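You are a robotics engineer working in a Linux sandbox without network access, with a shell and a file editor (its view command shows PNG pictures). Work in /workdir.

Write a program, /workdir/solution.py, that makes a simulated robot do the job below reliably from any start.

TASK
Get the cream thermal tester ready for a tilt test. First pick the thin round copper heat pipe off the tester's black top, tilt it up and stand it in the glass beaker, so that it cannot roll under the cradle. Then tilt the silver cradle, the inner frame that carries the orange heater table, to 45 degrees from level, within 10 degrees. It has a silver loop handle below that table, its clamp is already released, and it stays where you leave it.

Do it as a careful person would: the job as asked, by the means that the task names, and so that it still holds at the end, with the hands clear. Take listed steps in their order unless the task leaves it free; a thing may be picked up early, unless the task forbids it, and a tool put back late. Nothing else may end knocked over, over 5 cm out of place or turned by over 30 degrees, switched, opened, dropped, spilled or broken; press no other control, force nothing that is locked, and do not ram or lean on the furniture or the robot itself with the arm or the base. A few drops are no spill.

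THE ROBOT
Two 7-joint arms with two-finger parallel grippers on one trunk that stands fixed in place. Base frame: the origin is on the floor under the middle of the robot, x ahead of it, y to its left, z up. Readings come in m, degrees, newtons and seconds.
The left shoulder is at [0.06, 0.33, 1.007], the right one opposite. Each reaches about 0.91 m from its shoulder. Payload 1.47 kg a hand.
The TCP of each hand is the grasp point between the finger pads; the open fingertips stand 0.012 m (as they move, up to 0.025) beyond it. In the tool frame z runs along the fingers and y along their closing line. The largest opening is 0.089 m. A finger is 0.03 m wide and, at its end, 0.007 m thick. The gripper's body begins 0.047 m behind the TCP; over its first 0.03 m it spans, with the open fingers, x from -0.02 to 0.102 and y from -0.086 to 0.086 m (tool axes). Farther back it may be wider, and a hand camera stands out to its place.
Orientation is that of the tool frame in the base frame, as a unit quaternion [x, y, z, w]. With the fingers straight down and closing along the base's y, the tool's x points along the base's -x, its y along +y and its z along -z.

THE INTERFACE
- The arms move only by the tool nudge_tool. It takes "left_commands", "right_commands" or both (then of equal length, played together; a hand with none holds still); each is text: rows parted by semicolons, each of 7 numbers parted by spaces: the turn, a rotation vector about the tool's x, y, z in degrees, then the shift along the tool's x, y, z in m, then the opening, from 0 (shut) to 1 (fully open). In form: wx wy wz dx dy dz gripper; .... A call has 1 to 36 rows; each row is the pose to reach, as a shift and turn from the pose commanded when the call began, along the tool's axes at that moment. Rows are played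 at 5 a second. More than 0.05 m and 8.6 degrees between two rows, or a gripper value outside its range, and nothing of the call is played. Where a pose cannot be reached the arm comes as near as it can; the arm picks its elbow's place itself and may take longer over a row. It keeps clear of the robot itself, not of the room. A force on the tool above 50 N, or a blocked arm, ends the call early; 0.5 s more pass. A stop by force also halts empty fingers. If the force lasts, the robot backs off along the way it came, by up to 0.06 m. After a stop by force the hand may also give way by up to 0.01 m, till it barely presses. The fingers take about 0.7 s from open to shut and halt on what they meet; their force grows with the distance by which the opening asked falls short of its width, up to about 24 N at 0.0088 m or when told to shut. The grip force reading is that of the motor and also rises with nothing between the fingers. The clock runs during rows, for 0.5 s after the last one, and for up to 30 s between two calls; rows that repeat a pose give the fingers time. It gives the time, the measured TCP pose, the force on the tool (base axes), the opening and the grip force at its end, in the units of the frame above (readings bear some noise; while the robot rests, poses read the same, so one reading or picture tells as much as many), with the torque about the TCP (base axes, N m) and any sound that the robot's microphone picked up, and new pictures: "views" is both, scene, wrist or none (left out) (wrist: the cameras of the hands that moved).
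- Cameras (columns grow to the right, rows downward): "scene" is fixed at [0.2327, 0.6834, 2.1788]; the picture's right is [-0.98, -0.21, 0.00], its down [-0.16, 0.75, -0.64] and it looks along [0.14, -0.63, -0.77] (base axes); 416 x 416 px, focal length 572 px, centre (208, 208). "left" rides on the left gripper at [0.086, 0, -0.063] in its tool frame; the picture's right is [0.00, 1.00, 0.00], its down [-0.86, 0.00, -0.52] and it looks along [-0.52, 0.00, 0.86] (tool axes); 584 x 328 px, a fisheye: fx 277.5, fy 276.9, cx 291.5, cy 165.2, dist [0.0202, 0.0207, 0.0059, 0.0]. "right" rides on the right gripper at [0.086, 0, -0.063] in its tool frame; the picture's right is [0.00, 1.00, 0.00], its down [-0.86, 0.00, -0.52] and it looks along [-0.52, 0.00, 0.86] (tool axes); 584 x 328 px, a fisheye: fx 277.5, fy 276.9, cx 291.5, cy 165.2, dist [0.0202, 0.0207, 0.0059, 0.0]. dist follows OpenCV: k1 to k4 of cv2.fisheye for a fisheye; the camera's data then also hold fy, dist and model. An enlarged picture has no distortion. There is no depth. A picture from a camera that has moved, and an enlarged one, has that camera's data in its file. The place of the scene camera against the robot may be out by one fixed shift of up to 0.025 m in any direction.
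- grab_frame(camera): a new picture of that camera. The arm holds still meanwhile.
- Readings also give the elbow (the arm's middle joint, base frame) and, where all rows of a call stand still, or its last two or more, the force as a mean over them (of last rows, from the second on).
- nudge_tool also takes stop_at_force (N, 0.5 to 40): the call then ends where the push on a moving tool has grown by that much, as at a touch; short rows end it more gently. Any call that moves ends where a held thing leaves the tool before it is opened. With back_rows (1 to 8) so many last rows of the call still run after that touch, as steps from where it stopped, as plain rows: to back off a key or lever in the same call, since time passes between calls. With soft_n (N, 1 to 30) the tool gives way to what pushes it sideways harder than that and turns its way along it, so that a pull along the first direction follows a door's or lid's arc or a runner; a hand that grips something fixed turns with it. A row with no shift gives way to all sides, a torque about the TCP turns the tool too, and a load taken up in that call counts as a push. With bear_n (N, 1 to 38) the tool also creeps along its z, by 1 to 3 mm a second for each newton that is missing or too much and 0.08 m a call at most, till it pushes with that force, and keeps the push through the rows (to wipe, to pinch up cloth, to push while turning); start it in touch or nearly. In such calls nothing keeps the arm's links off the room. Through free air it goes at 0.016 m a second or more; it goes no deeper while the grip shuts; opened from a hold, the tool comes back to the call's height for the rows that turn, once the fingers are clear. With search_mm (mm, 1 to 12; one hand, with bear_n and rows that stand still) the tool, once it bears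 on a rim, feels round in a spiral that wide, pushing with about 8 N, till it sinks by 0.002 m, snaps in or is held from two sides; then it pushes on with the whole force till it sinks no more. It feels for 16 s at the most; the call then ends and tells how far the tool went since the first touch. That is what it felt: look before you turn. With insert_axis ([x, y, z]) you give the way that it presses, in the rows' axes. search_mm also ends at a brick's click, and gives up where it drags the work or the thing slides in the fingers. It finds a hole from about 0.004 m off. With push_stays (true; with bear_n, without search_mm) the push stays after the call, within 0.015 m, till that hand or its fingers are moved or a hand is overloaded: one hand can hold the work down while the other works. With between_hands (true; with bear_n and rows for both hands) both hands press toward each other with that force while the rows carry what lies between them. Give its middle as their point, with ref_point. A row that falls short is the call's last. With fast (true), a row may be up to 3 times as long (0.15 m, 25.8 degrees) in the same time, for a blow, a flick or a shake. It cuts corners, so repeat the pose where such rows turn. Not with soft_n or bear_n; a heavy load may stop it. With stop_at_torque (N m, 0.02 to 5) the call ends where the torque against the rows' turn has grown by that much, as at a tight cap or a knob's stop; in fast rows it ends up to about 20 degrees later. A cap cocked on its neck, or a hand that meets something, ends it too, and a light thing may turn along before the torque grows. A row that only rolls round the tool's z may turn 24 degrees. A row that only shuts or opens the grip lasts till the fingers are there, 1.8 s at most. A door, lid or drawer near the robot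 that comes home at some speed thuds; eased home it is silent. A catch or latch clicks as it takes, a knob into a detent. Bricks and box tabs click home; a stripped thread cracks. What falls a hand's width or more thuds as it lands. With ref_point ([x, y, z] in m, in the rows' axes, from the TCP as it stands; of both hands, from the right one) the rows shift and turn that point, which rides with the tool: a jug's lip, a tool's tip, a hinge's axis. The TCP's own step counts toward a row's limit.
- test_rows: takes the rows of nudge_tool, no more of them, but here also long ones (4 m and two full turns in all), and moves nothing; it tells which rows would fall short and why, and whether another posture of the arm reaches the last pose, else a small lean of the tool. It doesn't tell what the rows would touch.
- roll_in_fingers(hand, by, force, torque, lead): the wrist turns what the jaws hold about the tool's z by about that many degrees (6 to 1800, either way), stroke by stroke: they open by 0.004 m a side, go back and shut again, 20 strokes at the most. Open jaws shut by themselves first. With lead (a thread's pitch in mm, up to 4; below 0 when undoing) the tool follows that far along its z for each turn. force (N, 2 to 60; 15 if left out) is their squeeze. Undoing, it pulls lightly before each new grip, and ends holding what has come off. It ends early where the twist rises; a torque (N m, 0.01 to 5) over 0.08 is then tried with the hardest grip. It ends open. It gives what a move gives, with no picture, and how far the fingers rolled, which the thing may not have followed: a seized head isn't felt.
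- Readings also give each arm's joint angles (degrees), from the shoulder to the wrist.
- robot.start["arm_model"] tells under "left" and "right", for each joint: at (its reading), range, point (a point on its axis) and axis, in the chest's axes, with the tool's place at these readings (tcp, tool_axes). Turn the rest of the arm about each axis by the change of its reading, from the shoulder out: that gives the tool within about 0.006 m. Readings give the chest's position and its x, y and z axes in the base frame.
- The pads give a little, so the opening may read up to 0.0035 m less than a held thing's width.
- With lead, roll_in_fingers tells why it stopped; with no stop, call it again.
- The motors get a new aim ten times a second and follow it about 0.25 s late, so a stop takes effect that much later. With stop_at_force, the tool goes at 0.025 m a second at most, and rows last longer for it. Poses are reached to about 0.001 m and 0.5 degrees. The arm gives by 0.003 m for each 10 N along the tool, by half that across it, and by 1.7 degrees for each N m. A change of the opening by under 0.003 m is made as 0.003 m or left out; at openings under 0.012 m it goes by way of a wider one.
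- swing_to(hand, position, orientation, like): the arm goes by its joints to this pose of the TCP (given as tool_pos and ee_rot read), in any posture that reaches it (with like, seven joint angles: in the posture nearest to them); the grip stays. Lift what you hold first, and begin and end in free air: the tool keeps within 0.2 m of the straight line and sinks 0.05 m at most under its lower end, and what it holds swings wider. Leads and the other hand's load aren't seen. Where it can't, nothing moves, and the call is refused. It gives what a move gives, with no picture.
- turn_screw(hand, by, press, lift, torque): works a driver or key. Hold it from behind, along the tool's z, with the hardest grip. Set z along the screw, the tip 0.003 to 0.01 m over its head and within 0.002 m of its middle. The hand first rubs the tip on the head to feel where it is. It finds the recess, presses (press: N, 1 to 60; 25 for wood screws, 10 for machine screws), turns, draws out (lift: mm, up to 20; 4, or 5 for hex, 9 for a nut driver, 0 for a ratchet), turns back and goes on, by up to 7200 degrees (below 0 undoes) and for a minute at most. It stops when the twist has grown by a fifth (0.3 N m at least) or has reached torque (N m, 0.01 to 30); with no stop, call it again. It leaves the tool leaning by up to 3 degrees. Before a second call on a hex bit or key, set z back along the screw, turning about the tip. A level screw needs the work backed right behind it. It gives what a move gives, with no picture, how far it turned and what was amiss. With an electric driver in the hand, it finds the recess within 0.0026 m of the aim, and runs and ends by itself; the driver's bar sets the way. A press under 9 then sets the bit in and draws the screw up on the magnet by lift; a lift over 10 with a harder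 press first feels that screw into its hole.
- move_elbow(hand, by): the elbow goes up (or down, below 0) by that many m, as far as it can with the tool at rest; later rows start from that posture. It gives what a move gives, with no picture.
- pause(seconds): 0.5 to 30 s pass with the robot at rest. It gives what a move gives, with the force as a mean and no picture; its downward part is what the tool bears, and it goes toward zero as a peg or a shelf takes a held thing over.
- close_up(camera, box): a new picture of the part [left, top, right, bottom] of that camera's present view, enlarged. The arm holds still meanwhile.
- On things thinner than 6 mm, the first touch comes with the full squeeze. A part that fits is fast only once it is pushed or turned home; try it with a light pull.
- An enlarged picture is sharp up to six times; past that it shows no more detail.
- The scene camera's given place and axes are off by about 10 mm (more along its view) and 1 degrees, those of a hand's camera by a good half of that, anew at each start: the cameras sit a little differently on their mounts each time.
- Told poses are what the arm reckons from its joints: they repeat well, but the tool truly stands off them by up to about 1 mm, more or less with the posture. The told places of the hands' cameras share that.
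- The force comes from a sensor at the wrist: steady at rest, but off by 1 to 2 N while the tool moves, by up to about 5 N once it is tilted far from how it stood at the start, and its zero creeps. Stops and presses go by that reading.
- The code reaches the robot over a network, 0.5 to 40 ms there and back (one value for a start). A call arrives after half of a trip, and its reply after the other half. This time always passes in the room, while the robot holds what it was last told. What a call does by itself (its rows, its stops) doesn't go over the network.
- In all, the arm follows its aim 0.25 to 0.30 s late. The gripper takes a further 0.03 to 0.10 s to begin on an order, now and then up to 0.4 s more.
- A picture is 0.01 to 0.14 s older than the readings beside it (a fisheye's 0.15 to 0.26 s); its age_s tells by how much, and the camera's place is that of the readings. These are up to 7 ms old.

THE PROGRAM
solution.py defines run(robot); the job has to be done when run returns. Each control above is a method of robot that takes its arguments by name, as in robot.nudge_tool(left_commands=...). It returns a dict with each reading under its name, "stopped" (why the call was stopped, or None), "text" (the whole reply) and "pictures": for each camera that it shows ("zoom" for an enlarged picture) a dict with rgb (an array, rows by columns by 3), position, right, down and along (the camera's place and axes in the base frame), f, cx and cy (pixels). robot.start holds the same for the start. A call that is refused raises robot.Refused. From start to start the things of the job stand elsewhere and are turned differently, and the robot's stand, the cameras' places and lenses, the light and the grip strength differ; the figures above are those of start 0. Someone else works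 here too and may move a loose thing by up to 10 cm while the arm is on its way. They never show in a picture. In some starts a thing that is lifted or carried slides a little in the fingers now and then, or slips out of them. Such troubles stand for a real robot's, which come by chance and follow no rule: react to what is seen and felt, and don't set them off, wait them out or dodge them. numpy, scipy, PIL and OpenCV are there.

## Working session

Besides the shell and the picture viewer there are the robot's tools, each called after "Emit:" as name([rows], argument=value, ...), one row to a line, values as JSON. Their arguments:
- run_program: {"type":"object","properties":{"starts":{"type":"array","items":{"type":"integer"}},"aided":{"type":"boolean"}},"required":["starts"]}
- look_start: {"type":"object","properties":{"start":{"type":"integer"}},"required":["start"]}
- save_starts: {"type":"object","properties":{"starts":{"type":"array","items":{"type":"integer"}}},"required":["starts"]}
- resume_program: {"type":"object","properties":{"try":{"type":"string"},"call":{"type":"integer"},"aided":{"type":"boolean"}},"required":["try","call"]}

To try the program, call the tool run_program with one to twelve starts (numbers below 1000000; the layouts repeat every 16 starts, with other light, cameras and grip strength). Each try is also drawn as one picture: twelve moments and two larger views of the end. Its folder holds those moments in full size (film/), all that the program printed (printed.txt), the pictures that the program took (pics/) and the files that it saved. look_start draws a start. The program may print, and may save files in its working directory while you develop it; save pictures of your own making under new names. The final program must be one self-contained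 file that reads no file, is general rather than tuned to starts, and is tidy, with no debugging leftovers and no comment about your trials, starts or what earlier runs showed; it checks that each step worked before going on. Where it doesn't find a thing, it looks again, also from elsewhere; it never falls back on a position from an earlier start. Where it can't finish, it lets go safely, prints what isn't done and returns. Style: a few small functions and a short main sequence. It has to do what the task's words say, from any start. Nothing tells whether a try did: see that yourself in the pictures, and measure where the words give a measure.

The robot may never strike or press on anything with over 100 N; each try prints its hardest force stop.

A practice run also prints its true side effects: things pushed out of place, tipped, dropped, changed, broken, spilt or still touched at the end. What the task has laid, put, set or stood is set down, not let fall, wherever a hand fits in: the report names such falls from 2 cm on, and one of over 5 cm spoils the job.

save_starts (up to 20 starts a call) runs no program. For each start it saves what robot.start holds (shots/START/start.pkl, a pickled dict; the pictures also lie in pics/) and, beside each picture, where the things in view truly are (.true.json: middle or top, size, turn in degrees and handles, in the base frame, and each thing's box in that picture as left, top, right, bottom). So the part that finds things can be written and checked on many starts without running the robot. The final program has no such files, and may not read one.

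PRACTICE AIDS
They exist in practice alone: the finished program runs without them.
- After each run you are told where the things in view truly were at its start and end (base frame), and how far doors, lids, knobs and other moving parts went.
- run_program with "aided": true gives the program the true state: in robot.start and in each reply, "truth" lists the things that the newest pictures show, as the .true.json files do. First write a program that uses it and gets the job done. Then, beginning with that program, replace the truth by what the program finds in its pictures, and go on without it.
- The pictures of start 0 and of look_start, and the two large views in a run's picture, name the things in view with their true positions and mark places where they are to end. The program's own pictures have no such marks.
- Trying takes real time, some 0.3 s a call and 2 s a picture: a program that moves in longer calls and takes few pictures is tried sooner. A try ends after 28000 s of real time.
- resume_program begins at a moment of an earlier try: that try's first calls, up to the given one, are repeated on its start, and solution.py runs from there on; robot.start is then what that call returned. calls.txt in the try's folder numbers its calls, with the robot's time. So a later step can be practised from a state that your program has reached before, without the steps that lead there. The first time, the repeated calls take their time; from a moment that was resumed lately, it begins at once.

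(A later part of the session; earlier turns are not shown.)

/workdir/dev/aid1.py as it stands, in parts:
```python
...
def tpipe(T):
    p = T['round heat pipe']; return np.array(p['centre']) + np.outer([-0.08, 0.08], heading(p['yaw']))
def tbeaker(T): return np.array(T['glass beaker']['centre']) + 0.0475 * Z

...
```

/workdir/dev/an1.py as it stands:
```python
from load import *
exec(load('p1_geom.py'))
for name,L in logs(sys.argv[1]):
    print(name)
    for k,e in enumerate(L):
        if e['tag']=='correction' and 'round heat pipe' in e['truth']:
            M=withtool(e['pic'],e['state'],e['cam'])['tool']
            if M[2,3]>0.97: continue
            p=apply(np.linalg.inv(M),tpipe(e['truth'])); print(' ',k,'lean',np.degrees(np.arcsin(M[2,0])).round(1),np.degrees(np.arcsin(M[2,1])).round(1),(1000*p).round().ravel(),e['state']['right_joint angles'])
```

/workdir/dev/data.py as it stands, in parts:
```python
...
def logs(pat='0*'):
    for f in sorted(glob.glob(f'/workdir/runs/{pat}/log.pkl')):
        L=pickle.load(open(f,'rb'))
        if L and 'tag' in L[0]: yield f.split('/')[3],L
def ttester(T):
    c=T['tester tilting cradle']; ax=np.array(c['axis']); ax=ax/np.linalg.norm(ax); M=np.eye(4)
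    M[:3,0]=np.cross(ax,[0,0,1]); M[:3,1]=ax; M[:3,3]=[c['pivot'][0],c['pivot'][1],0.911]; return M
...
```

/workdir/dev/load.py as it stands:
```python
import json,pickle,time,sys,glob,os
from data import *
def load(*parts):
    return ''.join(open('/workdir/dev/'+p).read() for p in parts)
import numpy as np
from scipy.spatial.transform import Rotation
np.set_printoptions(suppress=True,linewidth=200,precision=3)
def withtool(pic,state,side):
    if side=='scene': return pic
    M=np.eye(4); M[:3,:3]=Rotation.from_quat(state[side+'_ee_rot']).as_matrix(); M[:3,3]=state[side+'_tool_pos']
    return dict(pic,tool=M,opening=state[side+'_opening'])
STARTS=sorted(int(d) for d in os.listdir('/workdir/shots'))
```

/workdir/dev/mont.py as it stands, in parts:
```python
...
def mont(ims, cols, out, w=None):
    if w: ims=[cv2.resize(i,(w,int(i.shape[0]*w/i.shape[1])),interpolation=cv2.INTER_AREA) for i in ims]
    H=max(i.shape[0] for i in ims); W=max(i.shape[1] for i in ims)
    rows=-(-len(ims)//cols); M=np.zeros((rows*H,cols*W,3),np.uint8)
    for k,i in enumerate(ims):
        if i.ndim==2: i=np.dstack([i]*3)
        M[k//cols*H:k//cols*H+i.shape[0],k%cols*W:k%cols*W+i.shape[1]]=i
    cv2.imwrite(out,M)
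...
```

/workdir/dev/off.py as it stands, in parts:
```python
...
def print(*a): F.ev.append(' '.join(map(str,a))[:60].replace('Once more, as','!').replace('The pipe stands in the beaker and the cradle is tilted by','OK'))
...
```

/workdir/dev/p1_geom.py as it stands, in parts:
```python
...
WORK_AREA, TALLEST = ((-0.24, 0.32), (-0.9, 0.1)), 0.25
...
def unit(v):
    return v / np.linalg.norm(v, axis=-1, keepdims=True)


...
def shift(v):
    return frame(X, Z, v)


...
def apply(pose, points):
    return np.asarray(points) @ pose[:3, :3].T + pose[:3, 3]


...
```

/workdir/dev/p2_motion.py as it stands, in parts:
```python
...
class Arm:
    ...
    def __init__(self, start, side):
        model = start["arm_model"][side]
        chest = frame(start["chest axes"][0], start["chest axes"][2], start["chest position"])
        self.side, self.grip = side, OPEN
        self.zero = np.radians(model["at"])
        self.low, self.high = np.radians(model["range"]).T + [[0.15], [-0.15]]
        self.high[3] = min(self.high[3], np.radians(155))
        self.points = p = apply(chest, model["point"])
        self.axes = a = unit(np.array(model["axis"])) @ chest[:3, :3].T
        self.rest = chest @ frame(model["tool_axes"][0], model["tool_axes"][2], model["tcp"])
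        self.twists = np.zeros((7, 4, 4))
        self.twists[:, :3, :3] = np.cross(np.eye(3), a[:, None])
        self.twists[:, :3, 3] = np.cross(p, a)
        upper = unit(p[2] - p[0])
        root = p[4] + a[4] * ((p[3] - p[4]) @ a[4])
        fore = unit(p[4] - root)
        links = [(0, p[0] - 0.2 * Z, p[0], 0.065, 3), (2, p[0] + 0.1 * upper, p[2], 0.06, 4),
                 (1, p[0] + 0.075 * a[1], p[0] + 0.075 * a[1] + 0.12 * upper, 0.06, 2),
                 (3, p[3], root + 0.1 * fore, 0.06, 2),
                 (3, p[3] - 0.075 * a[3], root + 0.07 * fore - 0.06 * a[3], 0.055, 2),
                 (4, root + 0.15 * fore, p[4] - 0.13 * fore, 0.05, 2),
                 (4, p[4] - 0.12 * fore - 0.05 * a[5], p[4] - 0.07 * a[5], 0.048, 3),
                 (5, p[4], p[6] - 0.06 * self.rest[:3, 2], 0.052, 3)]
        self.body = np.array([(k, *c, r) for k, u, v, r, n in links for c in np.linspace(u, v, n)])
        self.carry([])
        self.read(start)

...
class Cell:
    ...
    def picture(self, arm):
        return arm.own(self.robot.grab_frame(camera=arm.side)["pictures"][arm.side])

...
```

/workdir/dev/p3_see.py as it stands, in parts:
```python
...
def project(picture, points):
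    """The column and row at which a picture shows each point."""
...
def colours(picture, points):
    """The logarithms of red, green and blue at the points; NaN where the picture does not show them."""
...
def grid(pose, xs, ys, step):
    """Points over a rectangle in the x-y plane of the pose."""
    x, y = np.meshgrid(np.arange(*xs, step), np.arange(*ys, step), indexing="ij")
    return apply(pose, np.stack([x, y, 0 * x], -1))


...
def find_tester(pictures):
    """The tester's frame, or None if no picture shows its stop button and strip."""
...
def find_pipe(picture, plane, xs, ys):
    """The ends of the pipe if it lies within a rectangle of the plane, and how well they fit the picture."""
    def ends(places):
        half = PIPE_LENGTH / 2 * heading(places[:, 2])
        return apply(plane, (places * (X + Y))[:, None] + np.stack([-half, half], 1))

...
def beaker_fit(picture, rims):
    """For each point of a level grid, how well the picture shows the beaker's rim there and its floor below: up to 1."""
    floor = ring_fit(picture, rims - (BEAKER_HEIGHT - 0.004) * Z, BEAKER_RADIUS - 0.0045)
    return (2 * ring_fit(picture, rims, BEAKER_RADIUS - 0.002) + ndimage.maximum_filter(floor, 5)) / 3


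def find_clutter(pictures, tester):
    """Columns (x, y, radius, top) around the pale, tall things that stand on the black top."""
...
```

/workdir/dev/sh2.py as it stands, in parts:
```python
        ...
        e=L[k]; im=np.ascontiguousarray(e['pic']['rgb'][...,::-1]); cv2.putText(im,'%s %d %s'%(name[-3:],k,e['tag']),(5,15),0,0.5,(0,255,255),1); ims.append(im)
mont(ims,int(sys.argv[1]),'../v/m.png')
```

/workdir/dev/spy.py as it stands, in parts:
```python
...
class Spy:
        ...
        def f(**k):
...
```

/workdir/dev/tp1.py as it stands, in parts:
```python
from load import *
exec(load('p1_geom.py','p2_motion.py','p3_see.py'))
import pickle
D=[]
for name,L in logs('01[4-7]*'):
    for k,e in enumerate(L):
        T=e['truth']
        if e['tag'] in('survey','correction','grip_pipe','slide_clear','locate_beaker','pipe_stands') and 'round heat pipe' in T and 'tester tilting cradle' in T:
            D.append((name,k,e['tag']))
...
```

View /workdir/v/m.png

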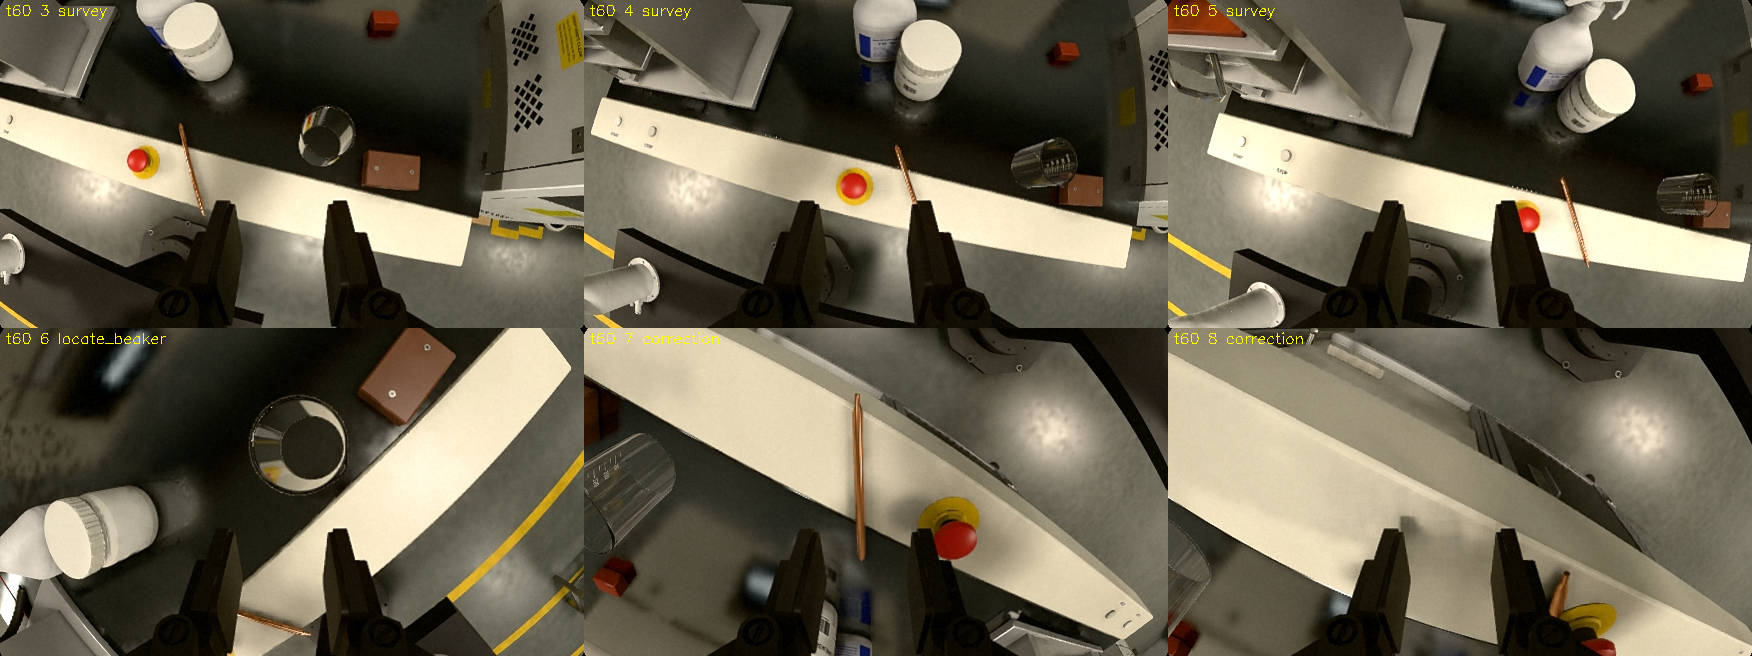

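```bash
cd /workdir/dev; cat > sh3.py <<'E'
from load import *
import cv2
exec(load('p1_geom.py','p2_motion.py','p3_see.py'))
ims=[]
for a in sys.argv[2:]:
    pat,ks=a.split(':'); name,L=next(logs(pat))
    for k in map(int,ks.split(',')):
        e=L[k]; pic=withtool(e['pic'],e['state'],e['cam']); P=tpipe(e['truth'])
        u,v=project(pic,P); cu,cv=u.mean(),v.mean(); h=max(40,0.7*np.hypot(np.ptp(u),np.ptp(v)))
        M=np.array([[150/h,0,150-cu*150/h],[0,150/h,150-cv*150/h]])
        im=cv2.warpAffine(np.ascontiguousarray(e['pic']['rgb'][...,::-1]),M,(300,300),flags=cv2.INTER_CUBIC)
        T=ttester(e['truth']); ends,fit=find_pipe(pic,T@shift(0.004*Z),*WORK_AREA)
        for a,b in zip(*project(pic,ends)): cv2.circle(im,tuple(int(t) for t in M@[a,b,1]),4,(0,255,0),1)
        cv2.putText(im,'%s %d %.2f'%(name[-3:],k,fit),(5,15),0,0.5,(0,255,255),1); ims.append(im)
mont(ims,int(sys.argv[1]),'../v/m.png')
E
python3 sh3.py 5 017_start60:9,13,14,15,17,18,19,21,22,23
```

```text
(no output)
```

View /workdir/v/m.png

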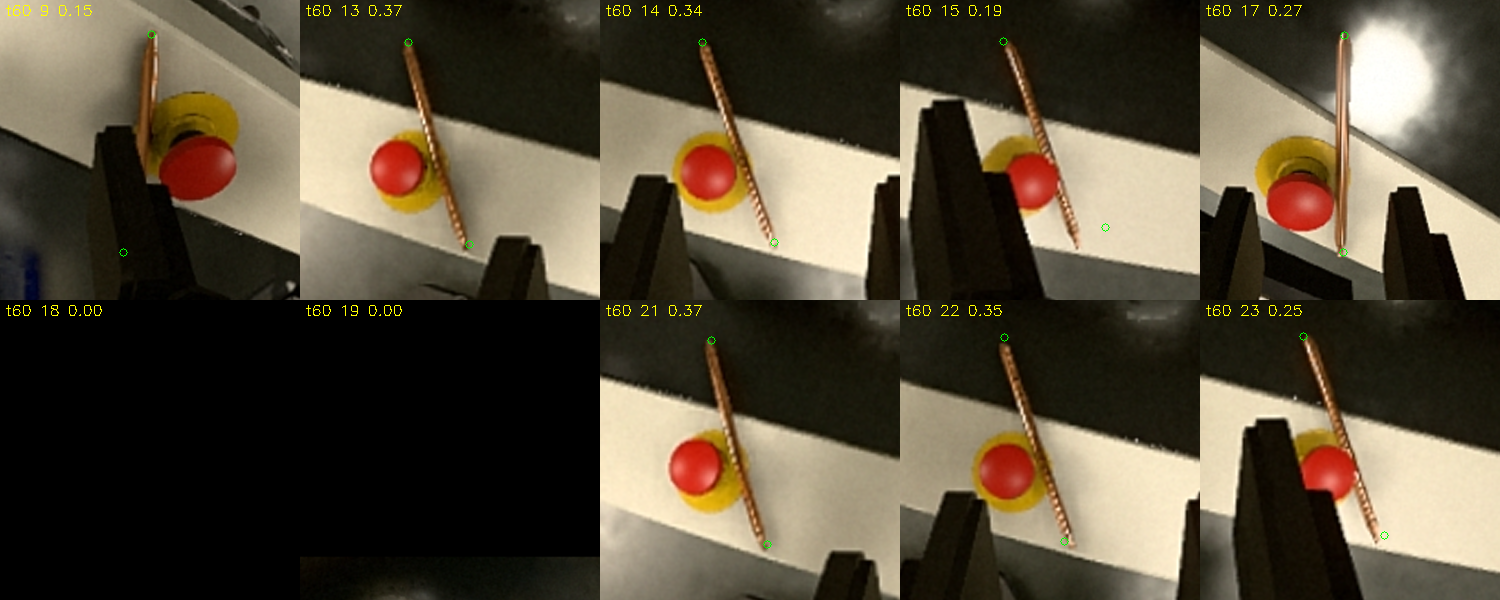

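```bash
cd /workdir/dev; cat > tp2.py <<'E'
from load import *
exec(load('p1_geom.py','p2_motion.py','p3_see.py'))
W=float(sys.argv[1])
def pipe_fit(picture, ends, nearness=0):
    points = np.linspace(ends[:, 0], ends[:, 1], 48, axis=1)
    rays = points - picture["position"]
    across = unit(np.cross((ends[:, 1] - ends[:, 0])[:, None], rays))
    left, *middle, right = (-np.diff(colours(picture, points + d * across), axis=0)
                            for d in (-0.01, -0.0025, 0, 0.0025, 0.01))
    tint = (np.mean(middle, 0) + np.max(middle, 0)) / 2
    red, yellow = (tint - np.array([left, right])).swapaxes(0, 1)
    copper = np.minimum.reduce([red, 0*red+tint[0], 2 * red - yellow + 0.05, 3 * yellow - red + 0.1]) - 0.025
    sides = np.tanh(np.maximum(copper, 0) / 0.07)
    evidence = np.nan_to_num((1-W) * np.fmin(*sides) + W * np.fmax(*sides) - 0.3)
    return (evidence / np.linalg.norm(rays, axis=-1) ** nearness).mean(1)
if W<0: exec(load('p3_see.py'))
good=[];bad=[]
for name,L in logs('01[4-7]*'):
    for k,e in enumerate(L):
        T=e['truth']
        if e['tag'] in('survey','correction','grip_pipe','slide_clear','locate_beaker') and 'round heat pipe' in T and 'tester tilting cradle' in T:
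            P=tpipe(T)
            if P[0,2]>0.93 or (name[-2:] in('59','60') and k>30): continue
            pic=withtool(e['pic'],e['state'],e['cam']); ends,fit=find_pipe(pic,ttester(T)@shift(0.004*Z),*WORK_AREA)
            err=min(np.linalg.norm(ends-P,axis=1).max(),np.linalg.norm(ends[::-1]-P,axis=1).max())
            lat=np.abs(np.cross(unit(P[1]-P[0]),ends-P[0])[:,2]).min()
            if err<0.03:
                if e['tag']!='locate_beaker': good.append((round(float(fit),2),name[-2:],k,e['tag'][:4]))
            else: bad.append((round(float(fit),2),name[-2:],k,e['tag'][:4],round(float(err),2),round(float(lat),2)))
print(W,len(good),sorted(good)[:16]); print(len(bad),sorted(bad)[::-1][:14])
E
export OMP_NUM_THREADS=1; (python3 tp2.py -1 > o1.txt &  python3 tp2.py 0.35 > o2.txt; wait); cat o1.txt o2.txt
```

```text
-1.0 151 [(0.15, '60', 9, 'grip'), (0.19, '60', 15, 'surv'), (0.25, '60', 23, 'surv'), (0.27, '49', 31, 'surv'), (0.27, '60', 17, 'corr'), (0.29, '49', 41, 'surv'), (0.3, '49', 22, 'surv'), (0.3, '52', 8, 'corr'), (0.3, '53', 3, 'surv'), (0.31, '49', 14, 'surv'), (0.31, '49', 40, 'surv'), (0.31, '50', 3, 'surv'), (0.31, '53', 22, 'surv'), (0.31, '60', 30, 'surv'), (0.32, '53', 13, 'surv'), (0.33, '49', 5, 'surv')]
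23 [(0.35, '49', 4, 'surv', 0.04, 0.0), (0.27, '49', 13, 'surv', 0.03, 0.01), (0.26, '60', 8, 'corr', 0.49, 0.35), (0.14, '57', 6, 'loca', 0.04, 0.01), (0.14, '49', 6, 'loca', 0.03, 0.01), (0.12, '51', 16, 'loca', 0.57, 0.29), (0.12, '49', 32, 'surv', 0.06, 0.01), (0.11, '49', 23, 'surv', 0.05, 0.01), (0.07, '63', 6, 'loca', 0.43, 0.27), (0.03, '60', 16, 'loca', 0.14, 0.01), (0.01, '60', 24, 'loca', 0.4, 0.28), (0.0, '60', 25, 'loca', 0.18, 0.12), (0.0, '59', 30, 'surv', 1.09, 0.31), (0.0, '59', 29, 'surv', 1.07, 0.5)]
0.35 154 [(0.16, '60', 9, 'grip'), (0.2, '60', 15, 'surv'), (0.25, '49', 32, 'surv'), (0.25, '60', 23, 'surv'), (0.3, '52', 8, 'corr'), (0.3, '60', 30, 'surv'), (0.31, '49', 41, 'surv'), (0.31, '50', 3, 'surv'), (0.32, '49', 23, 'surv'), (0.33, '56', 9, 'grip'), (0.34, '49', 22, 'surv'), (0.34, '49', 31, 'surv'), (0.35, '49', 5, 'surv'), (0.35, '49', 14, 'surv'), (0.36, '49', 13, 'surv'), (0.36, '53', 22, 'surv')]
20 [(0.37, '49', 4, 'surv', 0.05, 0.0), (0.27, '60', 8, 'corr', 0.49, 0.35), (0.14, '57', 6, 'loca', 0.04, 0.01), (0.13, '51', 16, 'loca', 0.57, 0.29), (0.12, '49', 6, 'loca', 0.12, 0.02), (0.11, '63', 6, 'loca', 0.45, 0.24), (0.09, '60', 24, 'loca', 0.49, 0.33), (0.06, '60', 16, 'loca', 0.69, 0.16), (0.05, '59', 23, 'surv', 1.08, 0.34), (0.02, '59', 18, 'loca', 1.01, 0.27), (0.0, '60', 25, 'loca', 0.18, 0.12), (0.0, '59', 30, 'surv', 1.09, 0.31), (0.0, '59', 29, 'surv', 1.07, 0.5), (0.0, '59', 24, 'surv', 0.98, 0.2)]
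```

```bash
cd /workdir/dev; cat > tb1.py <<'E'
from load import *
exec(load('p1_geom.py','p2_motion.py','p3_see.py'))
tr=[];fa=[]
for name,L in logs('01[4-7]*'):
    for k,e in enumerate(L):
        T=e['truth']
        if e['tag'] in('locate_beaker',) and 'glass beaker' in T:
            B=tbeaker(T); pic=withtool(e['pic'],e['state'],e['cam'])
            t=(pic['position'][2]-B[2])/-pic['along'][2]; g=pic['position']+t*pic['along']
            rims=grid(shift(g),(-0.18,0.18),(-0.18,0.18),0.0015); f=beaker_fit(pic,rims); d=np.linalg.norm(rims-B,axis=-1)
            ld=e['state']['right_opening']<0.02
            if np.linalg.norm(g-B)<0.08: tr.append((round(float(f[d<0.015].max()),2),name[-2:],k,'L'*int(ld),round(float(f[d>0.025].max()),2)))
            else: fa.append((round(float(f[d>0.025].max()),2),name[-2:],k,round(float(f[d<0.015].max(initial=0)),2)))
print(len(tr),sorted(tr)[:30]); print(len(fa),sorted(fa)[::-1][:14]); print(sorted(t[4] for t in tr)[::-1][:10])
E
OMP_NUM_THREADS=1 python3 tb1.py; grep -A4 "^clutter" ../runs/017_start60/trace.txt | grep -o "\[(array.*" | sed 's/np.float64//g; s/array//g; s/\(\.[0-9][0-9][0-9]\)[0-9]*/\1/g' | head -8
```

```text
67 [(0.27, '51', 9, 'L', 0.31), (0.39, '53', 9, 'L', 0.35), (0.4, '58', 9, 'L', 0.33), (0.4, '60', 46, '', 0.39), (0.41, '60', 24, '', 0.37), (0.41, '60', 94, '', 0.37), (0.41, '60', 102, '', 0.39), (0.42, '60', 39, '', 0.39), (0.42, '60', 65, '', 0.39), (0.43, '60', 80, '', 0.38), (0.43, '60', 87, '', 0.4), (0.44, '60', 73, '', 0.42), (0.45, '60', 53, '', 0.42), (0.45, '60', 58, '', 0.41), (0.46, '60', 54, '', 0.41), (0.46, '60', 72, '', 0.4), (0.5, '60', 101, '', 0.43), (0.52, '51', 6, '', 0.37), (0.54, '54', 9, 'L', 0.46), (0.55, '52', 15, 'L', 0.29), (0.55, '53', 28, 'L', 0.34), (0.55, '55', 9, 'L',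 0.35), (0.56, '61', 6, '', 0.54), (0.57, '51', 16, '', 0.44), (0.57, '61', 9, 'L', 0.4), (0.6, '53', 6, '', 0.48), (0.61, '51', 19, 'L', 0.41), (0.61, '58', 6, '', 0.38), (0.62, '60', 31, '', 0.53), (0.63, '62', 6, '', 0.34)]
31 [(0.42, '60', 42, 0.0), (0.4, '60', 103, 0.0), (0.4, '60', 89, 0.0), (0.39, '60', 68, 0.0), (0.36, '60', 82, 0.28), (0.35, '60', 96, 0.0), (0.35, '60', 90, 0.31), (0.34, '60', 95, 0.34), (0.34, '60', 76, 0.31), (0.33, '60', 67, 0.33), (0.33, '60', 60, 0.34), (0.33, '60', 41, 0.28), (0.31, '60', 105, 0.0), (0.31, '60', 97, 0.0)]
[0.56, 0.56, 0.55, 0.54, 0.54, 0.53, 0.48, 0.46, 0.45, 0.44]
[(([ 0.563, -0.472,  1.006 ]), (0.486)), (([ 0.617, -0.297 ,  1.006 ]), (0.202)), (([ 0.466 , -0.241,  1.006 ]), (0.185))]
[(([ 0.563, -0.471,  1.006 ]), (0.461)), (([ 0.601, -0.302,  1.006 ]), (0.179)), (([ 0.531, -0.225,  1.006 ]), (0.175))]
[(([ 0.563, -0.471 ,  1.006 ]), (0.482)), (([ 0.557, -0.631,  1.006 ]), (0.194)), (([ 0.532 , -0.208,  1.006 ]), (0.184))]
[(([ 0.562 , -0.473,  1.006 ]), (0.446)), (([ 0.557, -0.64  ,  1.006 ]), (0.178)), (([ 0.526 , -0.209,  1.006 ]), (0.174))]
[(([ 0.564 , -0.473,  1.006 ]), (0.455)), (([ 0.531, -0.205,  1.006]), (0.214)), (([ 0.6   , -0.296,  1.006 ]), (0.185))]
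[(([ 0.564 , -0.473,  1.006 ]), (0.482)), (([ 0.556, -0.638,  1.006 ]), (0.194)), (([ 0.531, -0.211,  1.006]), (0.183))]
[(([ 0.564, -0.475,  1.006 ]), (0.425)), (([ 0.811, -0.122,  1.006 ]), (0.189)), (([ 0.616, -0.193,  1.006 ]), (0.178))]
[(([ 0.563, -0.473,  1.006 ]), (0.452)), (([ 0.534, -0.207,  1.006 ]), (0.197)), (([ 0.606, -0.306,  1.006 ]), (0.185))]
```

```bash
cd /workdir/dev; cat > tc1.py <<'E'
from load import *
exec(load('p1_geom.py','p2_motion.py','p3_see.py'))
for name,L in logs(sys.argv[1]):
    ks=[k for k,e in enumerate(L) if e['tag']=='survey']
    for i in range(0,len(ks)-2,3):
        E=[L[k] for k in ks[i:i+3]]; pics=[withtool(e['pic'],e['state'],e['cam']) for e in E]; T=E[-1]['truth']
        t=find_tester(pics); tt=ttester(T)
        if t is None: print(name,i,'no tester'); continue
        cl=find_clutter(pics,t); cl=cl[np.linalg.norm(cl[:,:2]-tbeaker(T)[:2],axis=1)>0.045]
        loc=apply(np.linalg.inv(tt),np.c_[cl[:,:2],cl[:,3]])
        out=[]
        for ref in((0.043,-0.465),(0.085,-0.392)):
            d=np.linalg.norm(loc[:,:2]-ref,axis=1); out.append((round(d.min(initial=1),3),round(loc[d.argmin(),2],2) if len(d) else 0))
        rolls=''.join('+' if p['down']@tt[:3,0]<0 else '-' for p in pics)
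        if max(out[0][0],out[1][0])>0.015 or out[0][1]<0.15 or out[1][1]<0.24 or len(cl)>3: print(name,i,rolls,[tuple(map(float,o)) for o in out],len(cl))
E
OMP_NUM_THREADS=1 python3 tc1.py '01[4-7]*'
```

```text
016_start48 0 +++ [(0.017, 0.19), (0.022, 0.25)] 3
016_start49 0 +++ [(0.011, 0.19), (0.016, 0.25)] 3
016_start49 3 +++ [(0.02, 0.19), (0.025, 0.25)] 3
016_start49 6 +++ [(0.019, 0.18), (0.022, 0.25)] 3
016_start49 9 +++ [(0.022, 0.19), (0.022, 0.25)] 3
016_start49 12 +++ [(0.02, 0.21), (0.018, 0.25)] 3
016_start50 0 +++ [(0.02, 0.19), (0.026, 0.25)] 3
017_start51 0 +++ [(0.018, 0.25), (0.027, 0.25)] 3
017_start51 3 +++ [(0.023, 0.21), (0.024, 0.25)] 3
017_start52 0 +++ [(0.027, 0.25), (0.018, 0.25)] 3
017_start53 0 +++ [(0.011, 0.2), (0.019, 0.25)] 3
017_start53 3 +++ [(0.012, 0.22), (0.024, 0.25)] 3
017_start53 6 +++ [(0.017, 0.25), (0.028, 0.25)] 3
017_start54 0 +++ [(0.02, 0.2), (0.024, 0.25)] 3
017_start55 0 +++ [(0.009, 0.2), (0.016, 0.25)] 3
017_start57 0 -++ [(0.015, 0.19), (0.036, 0.25)] 2
017_start58 0 -++ [(0.004, 0.18), (0.025, 0.25)] 2
017_start59 0 +++ [(0.02, 0.19), (0.024, 0.25)] 3
017_start59 3 +++ [(0.022, 0.21), (0.034, 0.15)] 3
017_start59 6 +++ [(0.025, 0.25), (0.033, 0.24)] 3
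017_start59 9 +++ [(0.017, 0.22), (0.029, 0.25)] 3
017_start59 12 +++ [(0.017, 0.25), (0.026, 0.25)] 3
017_start59 15 +++ [(0.017, 0.25), (0.026, 0.25)] 3
017_start59 18 +++ [(0.016, 0.2), (0.026, 0.25)] 3
017_start59 21 +++ [(0.019, 0.23), (0.031, 0.17)] 3
017_start59 24 +++ [(0.016, 0.21), (0.026, 0.25)] 3
017_start59 27 +++ [(0.019, 0.25), (0.029, 0.25)] 3
017_start59 30 +++ [(0.016, 0.25), (0.027, 0.25)] 3
017_start59 33 +++ [(0.019, 0.24), (0.031, 0.25)] 3
017_start59 36 +++ [(0.022, 0.25), (0.032, 0.16)] 3
017_start60 0 +++ [(0.007, 0.18), (0.024, 0.25)] 3
017_start60 3 +++ [(0.02, 0.21), (0.024, 0.25)] 3
017_start60 6 +++ [(0.02, 0.21), (0.026, 0.25)] 3
017_start60 9 +++ [(0.014, 0.19), (0.026, 0.25)] 3
017_start60 12 +++ [(0.015, 0.22), (0.022, 0.25)] 3
017_start60 15 +++ [(0.016, 0.2), (0.018, 0.25)] 3
017_start60 18 +++ [(0.017, 0.21), (0.022, 0.25)] 3
017_start60 21 +++ [(0.015, 0.21), (0.019, 0.25)] 3
017_start60 24 +++ [(0.015, 0.21), (0.018, 0.25)] 3
017_start60 27 +++ [(0.015, 0.2), (0.023, 0.25)] 3
017_start60 30 +++ [(0.01, 0.2), (0.02, 0.25)] 3
017_start60 33 +++ [(0.01, 0.22), (0.018, 0.25)] 3
017_start60 36 +++ [(0.014, 0.25), (0.021, 0.25)] 3
017_start60 39 +++ [(0.015, 0.25), (0.017, 0.25)] 3
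017_start61 0 --- [(0.011, 0.2), (0.025, 0.25)] 2
017_start62 0 +++ [(0.02, 0.18), (0.031, 0.25)] 2
```

```bash
cd /workdir/runs; for s in 013_start33 013_start41 011_start37 011_start38 011_start41; do echo == $s; grep -B3 -A1 "left the tool" $s/trace.txt | cut -c1-170 | head -12; done; cd ../dev; python3 an1.py '017*' 2>&1 | tail -22 | cut -c1-200
```

```text
== 013_start33
  MOVED  nudge_tool round heat pipe [0.585, -0.335, 0.914] -> [0.579, -0.342, 0.914] -97.0 -97.0 tcp [0.6136, -0.3825, 1.0548] 25.8
  stop  nudge_tool stopped in row 12 (right hand): the force on the tool changed by as much as was asked; the commanded pose now lies on the row's line, as far along as 
closed lean 7 [-59.8   0.2  31.9] tilt 5 open 0.0081 27.9 z 0.938 t 36.8
  stop  nudge_tool stopped in row 2 (right hand): the held thing left the tool; the commanded pose is now the measured one
  lift [-56.7   1.3  50.5] tilt 0 open 0.0 23.4 z 0.957 t 37.8
  stop  nudge_tool stopped in row 11 (right hand): the force on the tool changed by as much as was asked; the commanded pose now lies on the row's line, as far along as 
closed lean 7 [-59.7  -0.5  32.2] tilt 5 open 0.0081 27.7 z 0.938 t 48.9
  stop  nudge_tool stopped in row 2 (right hand): the held thing left the tool; the commanded pose is now the measured one
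  lift [-57.2  -0.3  50.4] tilt 45 open 0.0 22.4 z 0.957 t 49.8
== 013_start41
closed lean 0 [-49.2   0.8  19.7] tilt 0 open 0.0075 20.3 z 0.936 t 29.7
  lift [-49.4   0.4  20.3] tilt 0 open 0.0075 20.6 z 0.955 t 30.7
  lift [-48.6   0.7  19.6] tilt 0 open 0.0075 20.9 z 0.996 t 32.1
  stop  nudge_tool stopped in row 6 (right hand): the held thing left the tool; the commanded pose is now the measured one
   heard thud
== 011_start37
  stop pick nudge_tool stopped in row 14 (right hand): the force on the tool changed by as much as was asked; the commanded pose now lies on the row's line, as far along 
touch dz -0.0034000000000000696 [-0.5, -0.2, 0.7] z [ 0.  0. -1.] y [0.1219 0.9925 0.    ] 0.0356
closed pipe in tool [-0.0497 -0.0004  0.0234] tilt 1 open 0.0076 27.9 F [-0.4, 0.2, 0.3] [-0.02, -0.04, 0.0] 33.0
  stop lift nudge_tool stopped in row 8 (right hand): the held thing left the tool; the commanded pose is now the measured one
lifted pipe in tool [-0.0437 -0.0008  0.0992] tilt 1 open 0.0 22.3 F [-0.6, 0.1, 0.3] [0.0, -0.08, 0.0] 34.9
== 011_start38
touch dz -0.002100000000000102 [-0.2, 0.0, 1.3] z [ 0.  0. -1.] y [0.7071 0.7071 0.    ] 0.0359
closed pipe in tool [-0.0502 -0.0004  0.0251] tilt 1 open 0.0078 27.5 F [0.1, -0.2, 0.3] [0.03, 0.01, 0.0] 33.0
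lifted pipe in tool [-0.0506  0.0001  0.0244] tilt 1 open 0.0078 27.7 F [0.1, 0.2, -0.2] [-0.02, 0.03, 0.01] 35.6
  stop carry swing_to stopped (right hand): the held thing left the tool; the commanded pose is now the measured one
   heard thud
== 011_start41
closed pipe in tool [-0.0495 -0.0001  0.0223] tilt 1 open 0.0075 20.9 F [-0.3, -0.3, -0.4] [0.04, -0.04, 0.0] 32.2
lifted pipe in tool [-0.0495  0.0006  0.0226] tilt 0 open 0.0075 21.1 F [0.1, -0.2, -0.5] [0.02, 0.02, 0.01] 35.0
above pipe in tool [-0.047  -0.0011  0.0252] tilt 74 open 0.0075 21.0 F [0.1, -0.5, -0.2] [0.02, 0.09, 0.03] 41.8
  stop insert nudge_tool stopped in row 11 (right hand): the held thing left the tool; the commanded pose is now the measured one
in pipe in tool [-0.0515 -0.0043  0.0288] tilt 77 open 0.0 17.5 F [0.6, -0.5, -0.2] [0.03, 0.06, 0.03] 49.5
017_start55
  8 lean 0.1 -0.3 [  33.   -6.   35. -127.   -8.   35.] [21.6, -1.9, 13.4, 121.8, 0.2, 60.0, 142.3]
017_start56
  8 lean 0.0 0.0 [ 13.  57.  37. 172.  71.  37.] [-33.1, -25.1, -4.1, 143.8, -1.9, 61.2, 2.3]
  11 lean -19.9 -0.0 [-130.   -2.   91.   20.   -5.   36.] [-35.2, 25.6, -13.8, 83.8, 4.4, 91.2, -5.5]
  14 lean -20.1 -0.1 [-92.  -3.  77.  58.  -4.  22.] [-38.7, 25.8, -4.1, 82.9, 2.0, 91.5, 0.1]
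  17 lean -20.1 -0.2 [-68.  -3.  68.  82.  -3.  13.] [-45.8, 26.3, 5.8, 82.3, -6.5, 91.4, -11.3]
  20 lean -9.9 -0.1 [-100.   -3.   57.   57.   -1.   30.] [-54.1, 27.8, 17.5, 81.5, -9.6, 81.6, -7.1]
  23 lean 0.3 0.3 [-128.   -5.   36.   32.   -4.   37.] [-52.8, 25.6, 17.7, 86.9, -8.3, 68.4, -17.8]
017_start57
  8 lean 0.3 -0.1 [-133.    5.   34.   27.    3.   35.] [14.0, -6.7, 8.9, 127.0, 0.8, 59.8, 131.1]
017_start58
  8 lean 0.1 0.1 [-32.   2.  36. 128.   3.  36.] [10.7, 24.5, 17.1, 88.3, -7.4, 68.3, -130.5]
017_start59
  8 lean 9.7 -0.0 [-37.   2.  31. 121.   1.  58.] [13.3, 12.4, 19.5, 106.6, 4.5, 56.2, -57.0]
  11 lean 0.1 -0.2 [  29.    2.   36. -131.    5.   35.] [-80.4, -46.9, 94.8, 98.9, 47.3, 80.4, 131.4]
017_start60
  8 lean 0.1 -0.2 [-185.   71.   35.  -26.   60.   35.] [-26.8, -21.1, 26.5, 138.5, 10.5, 60.9, 142.1]
017_start61
  8 lean 0.0 0.1 [  22.   -2.   36. -138.   -1.   36.] [57.9, -1.3, -13.7, 121.1, -0.4, 60.2, -111.0]
017_start62
  8 lean 0.2 0.2 [-135.    2.   34.   25.    2.   35.] [121.1, -41.5, -74.8, 124.0, -41.4, 74.1, -138.3]
```

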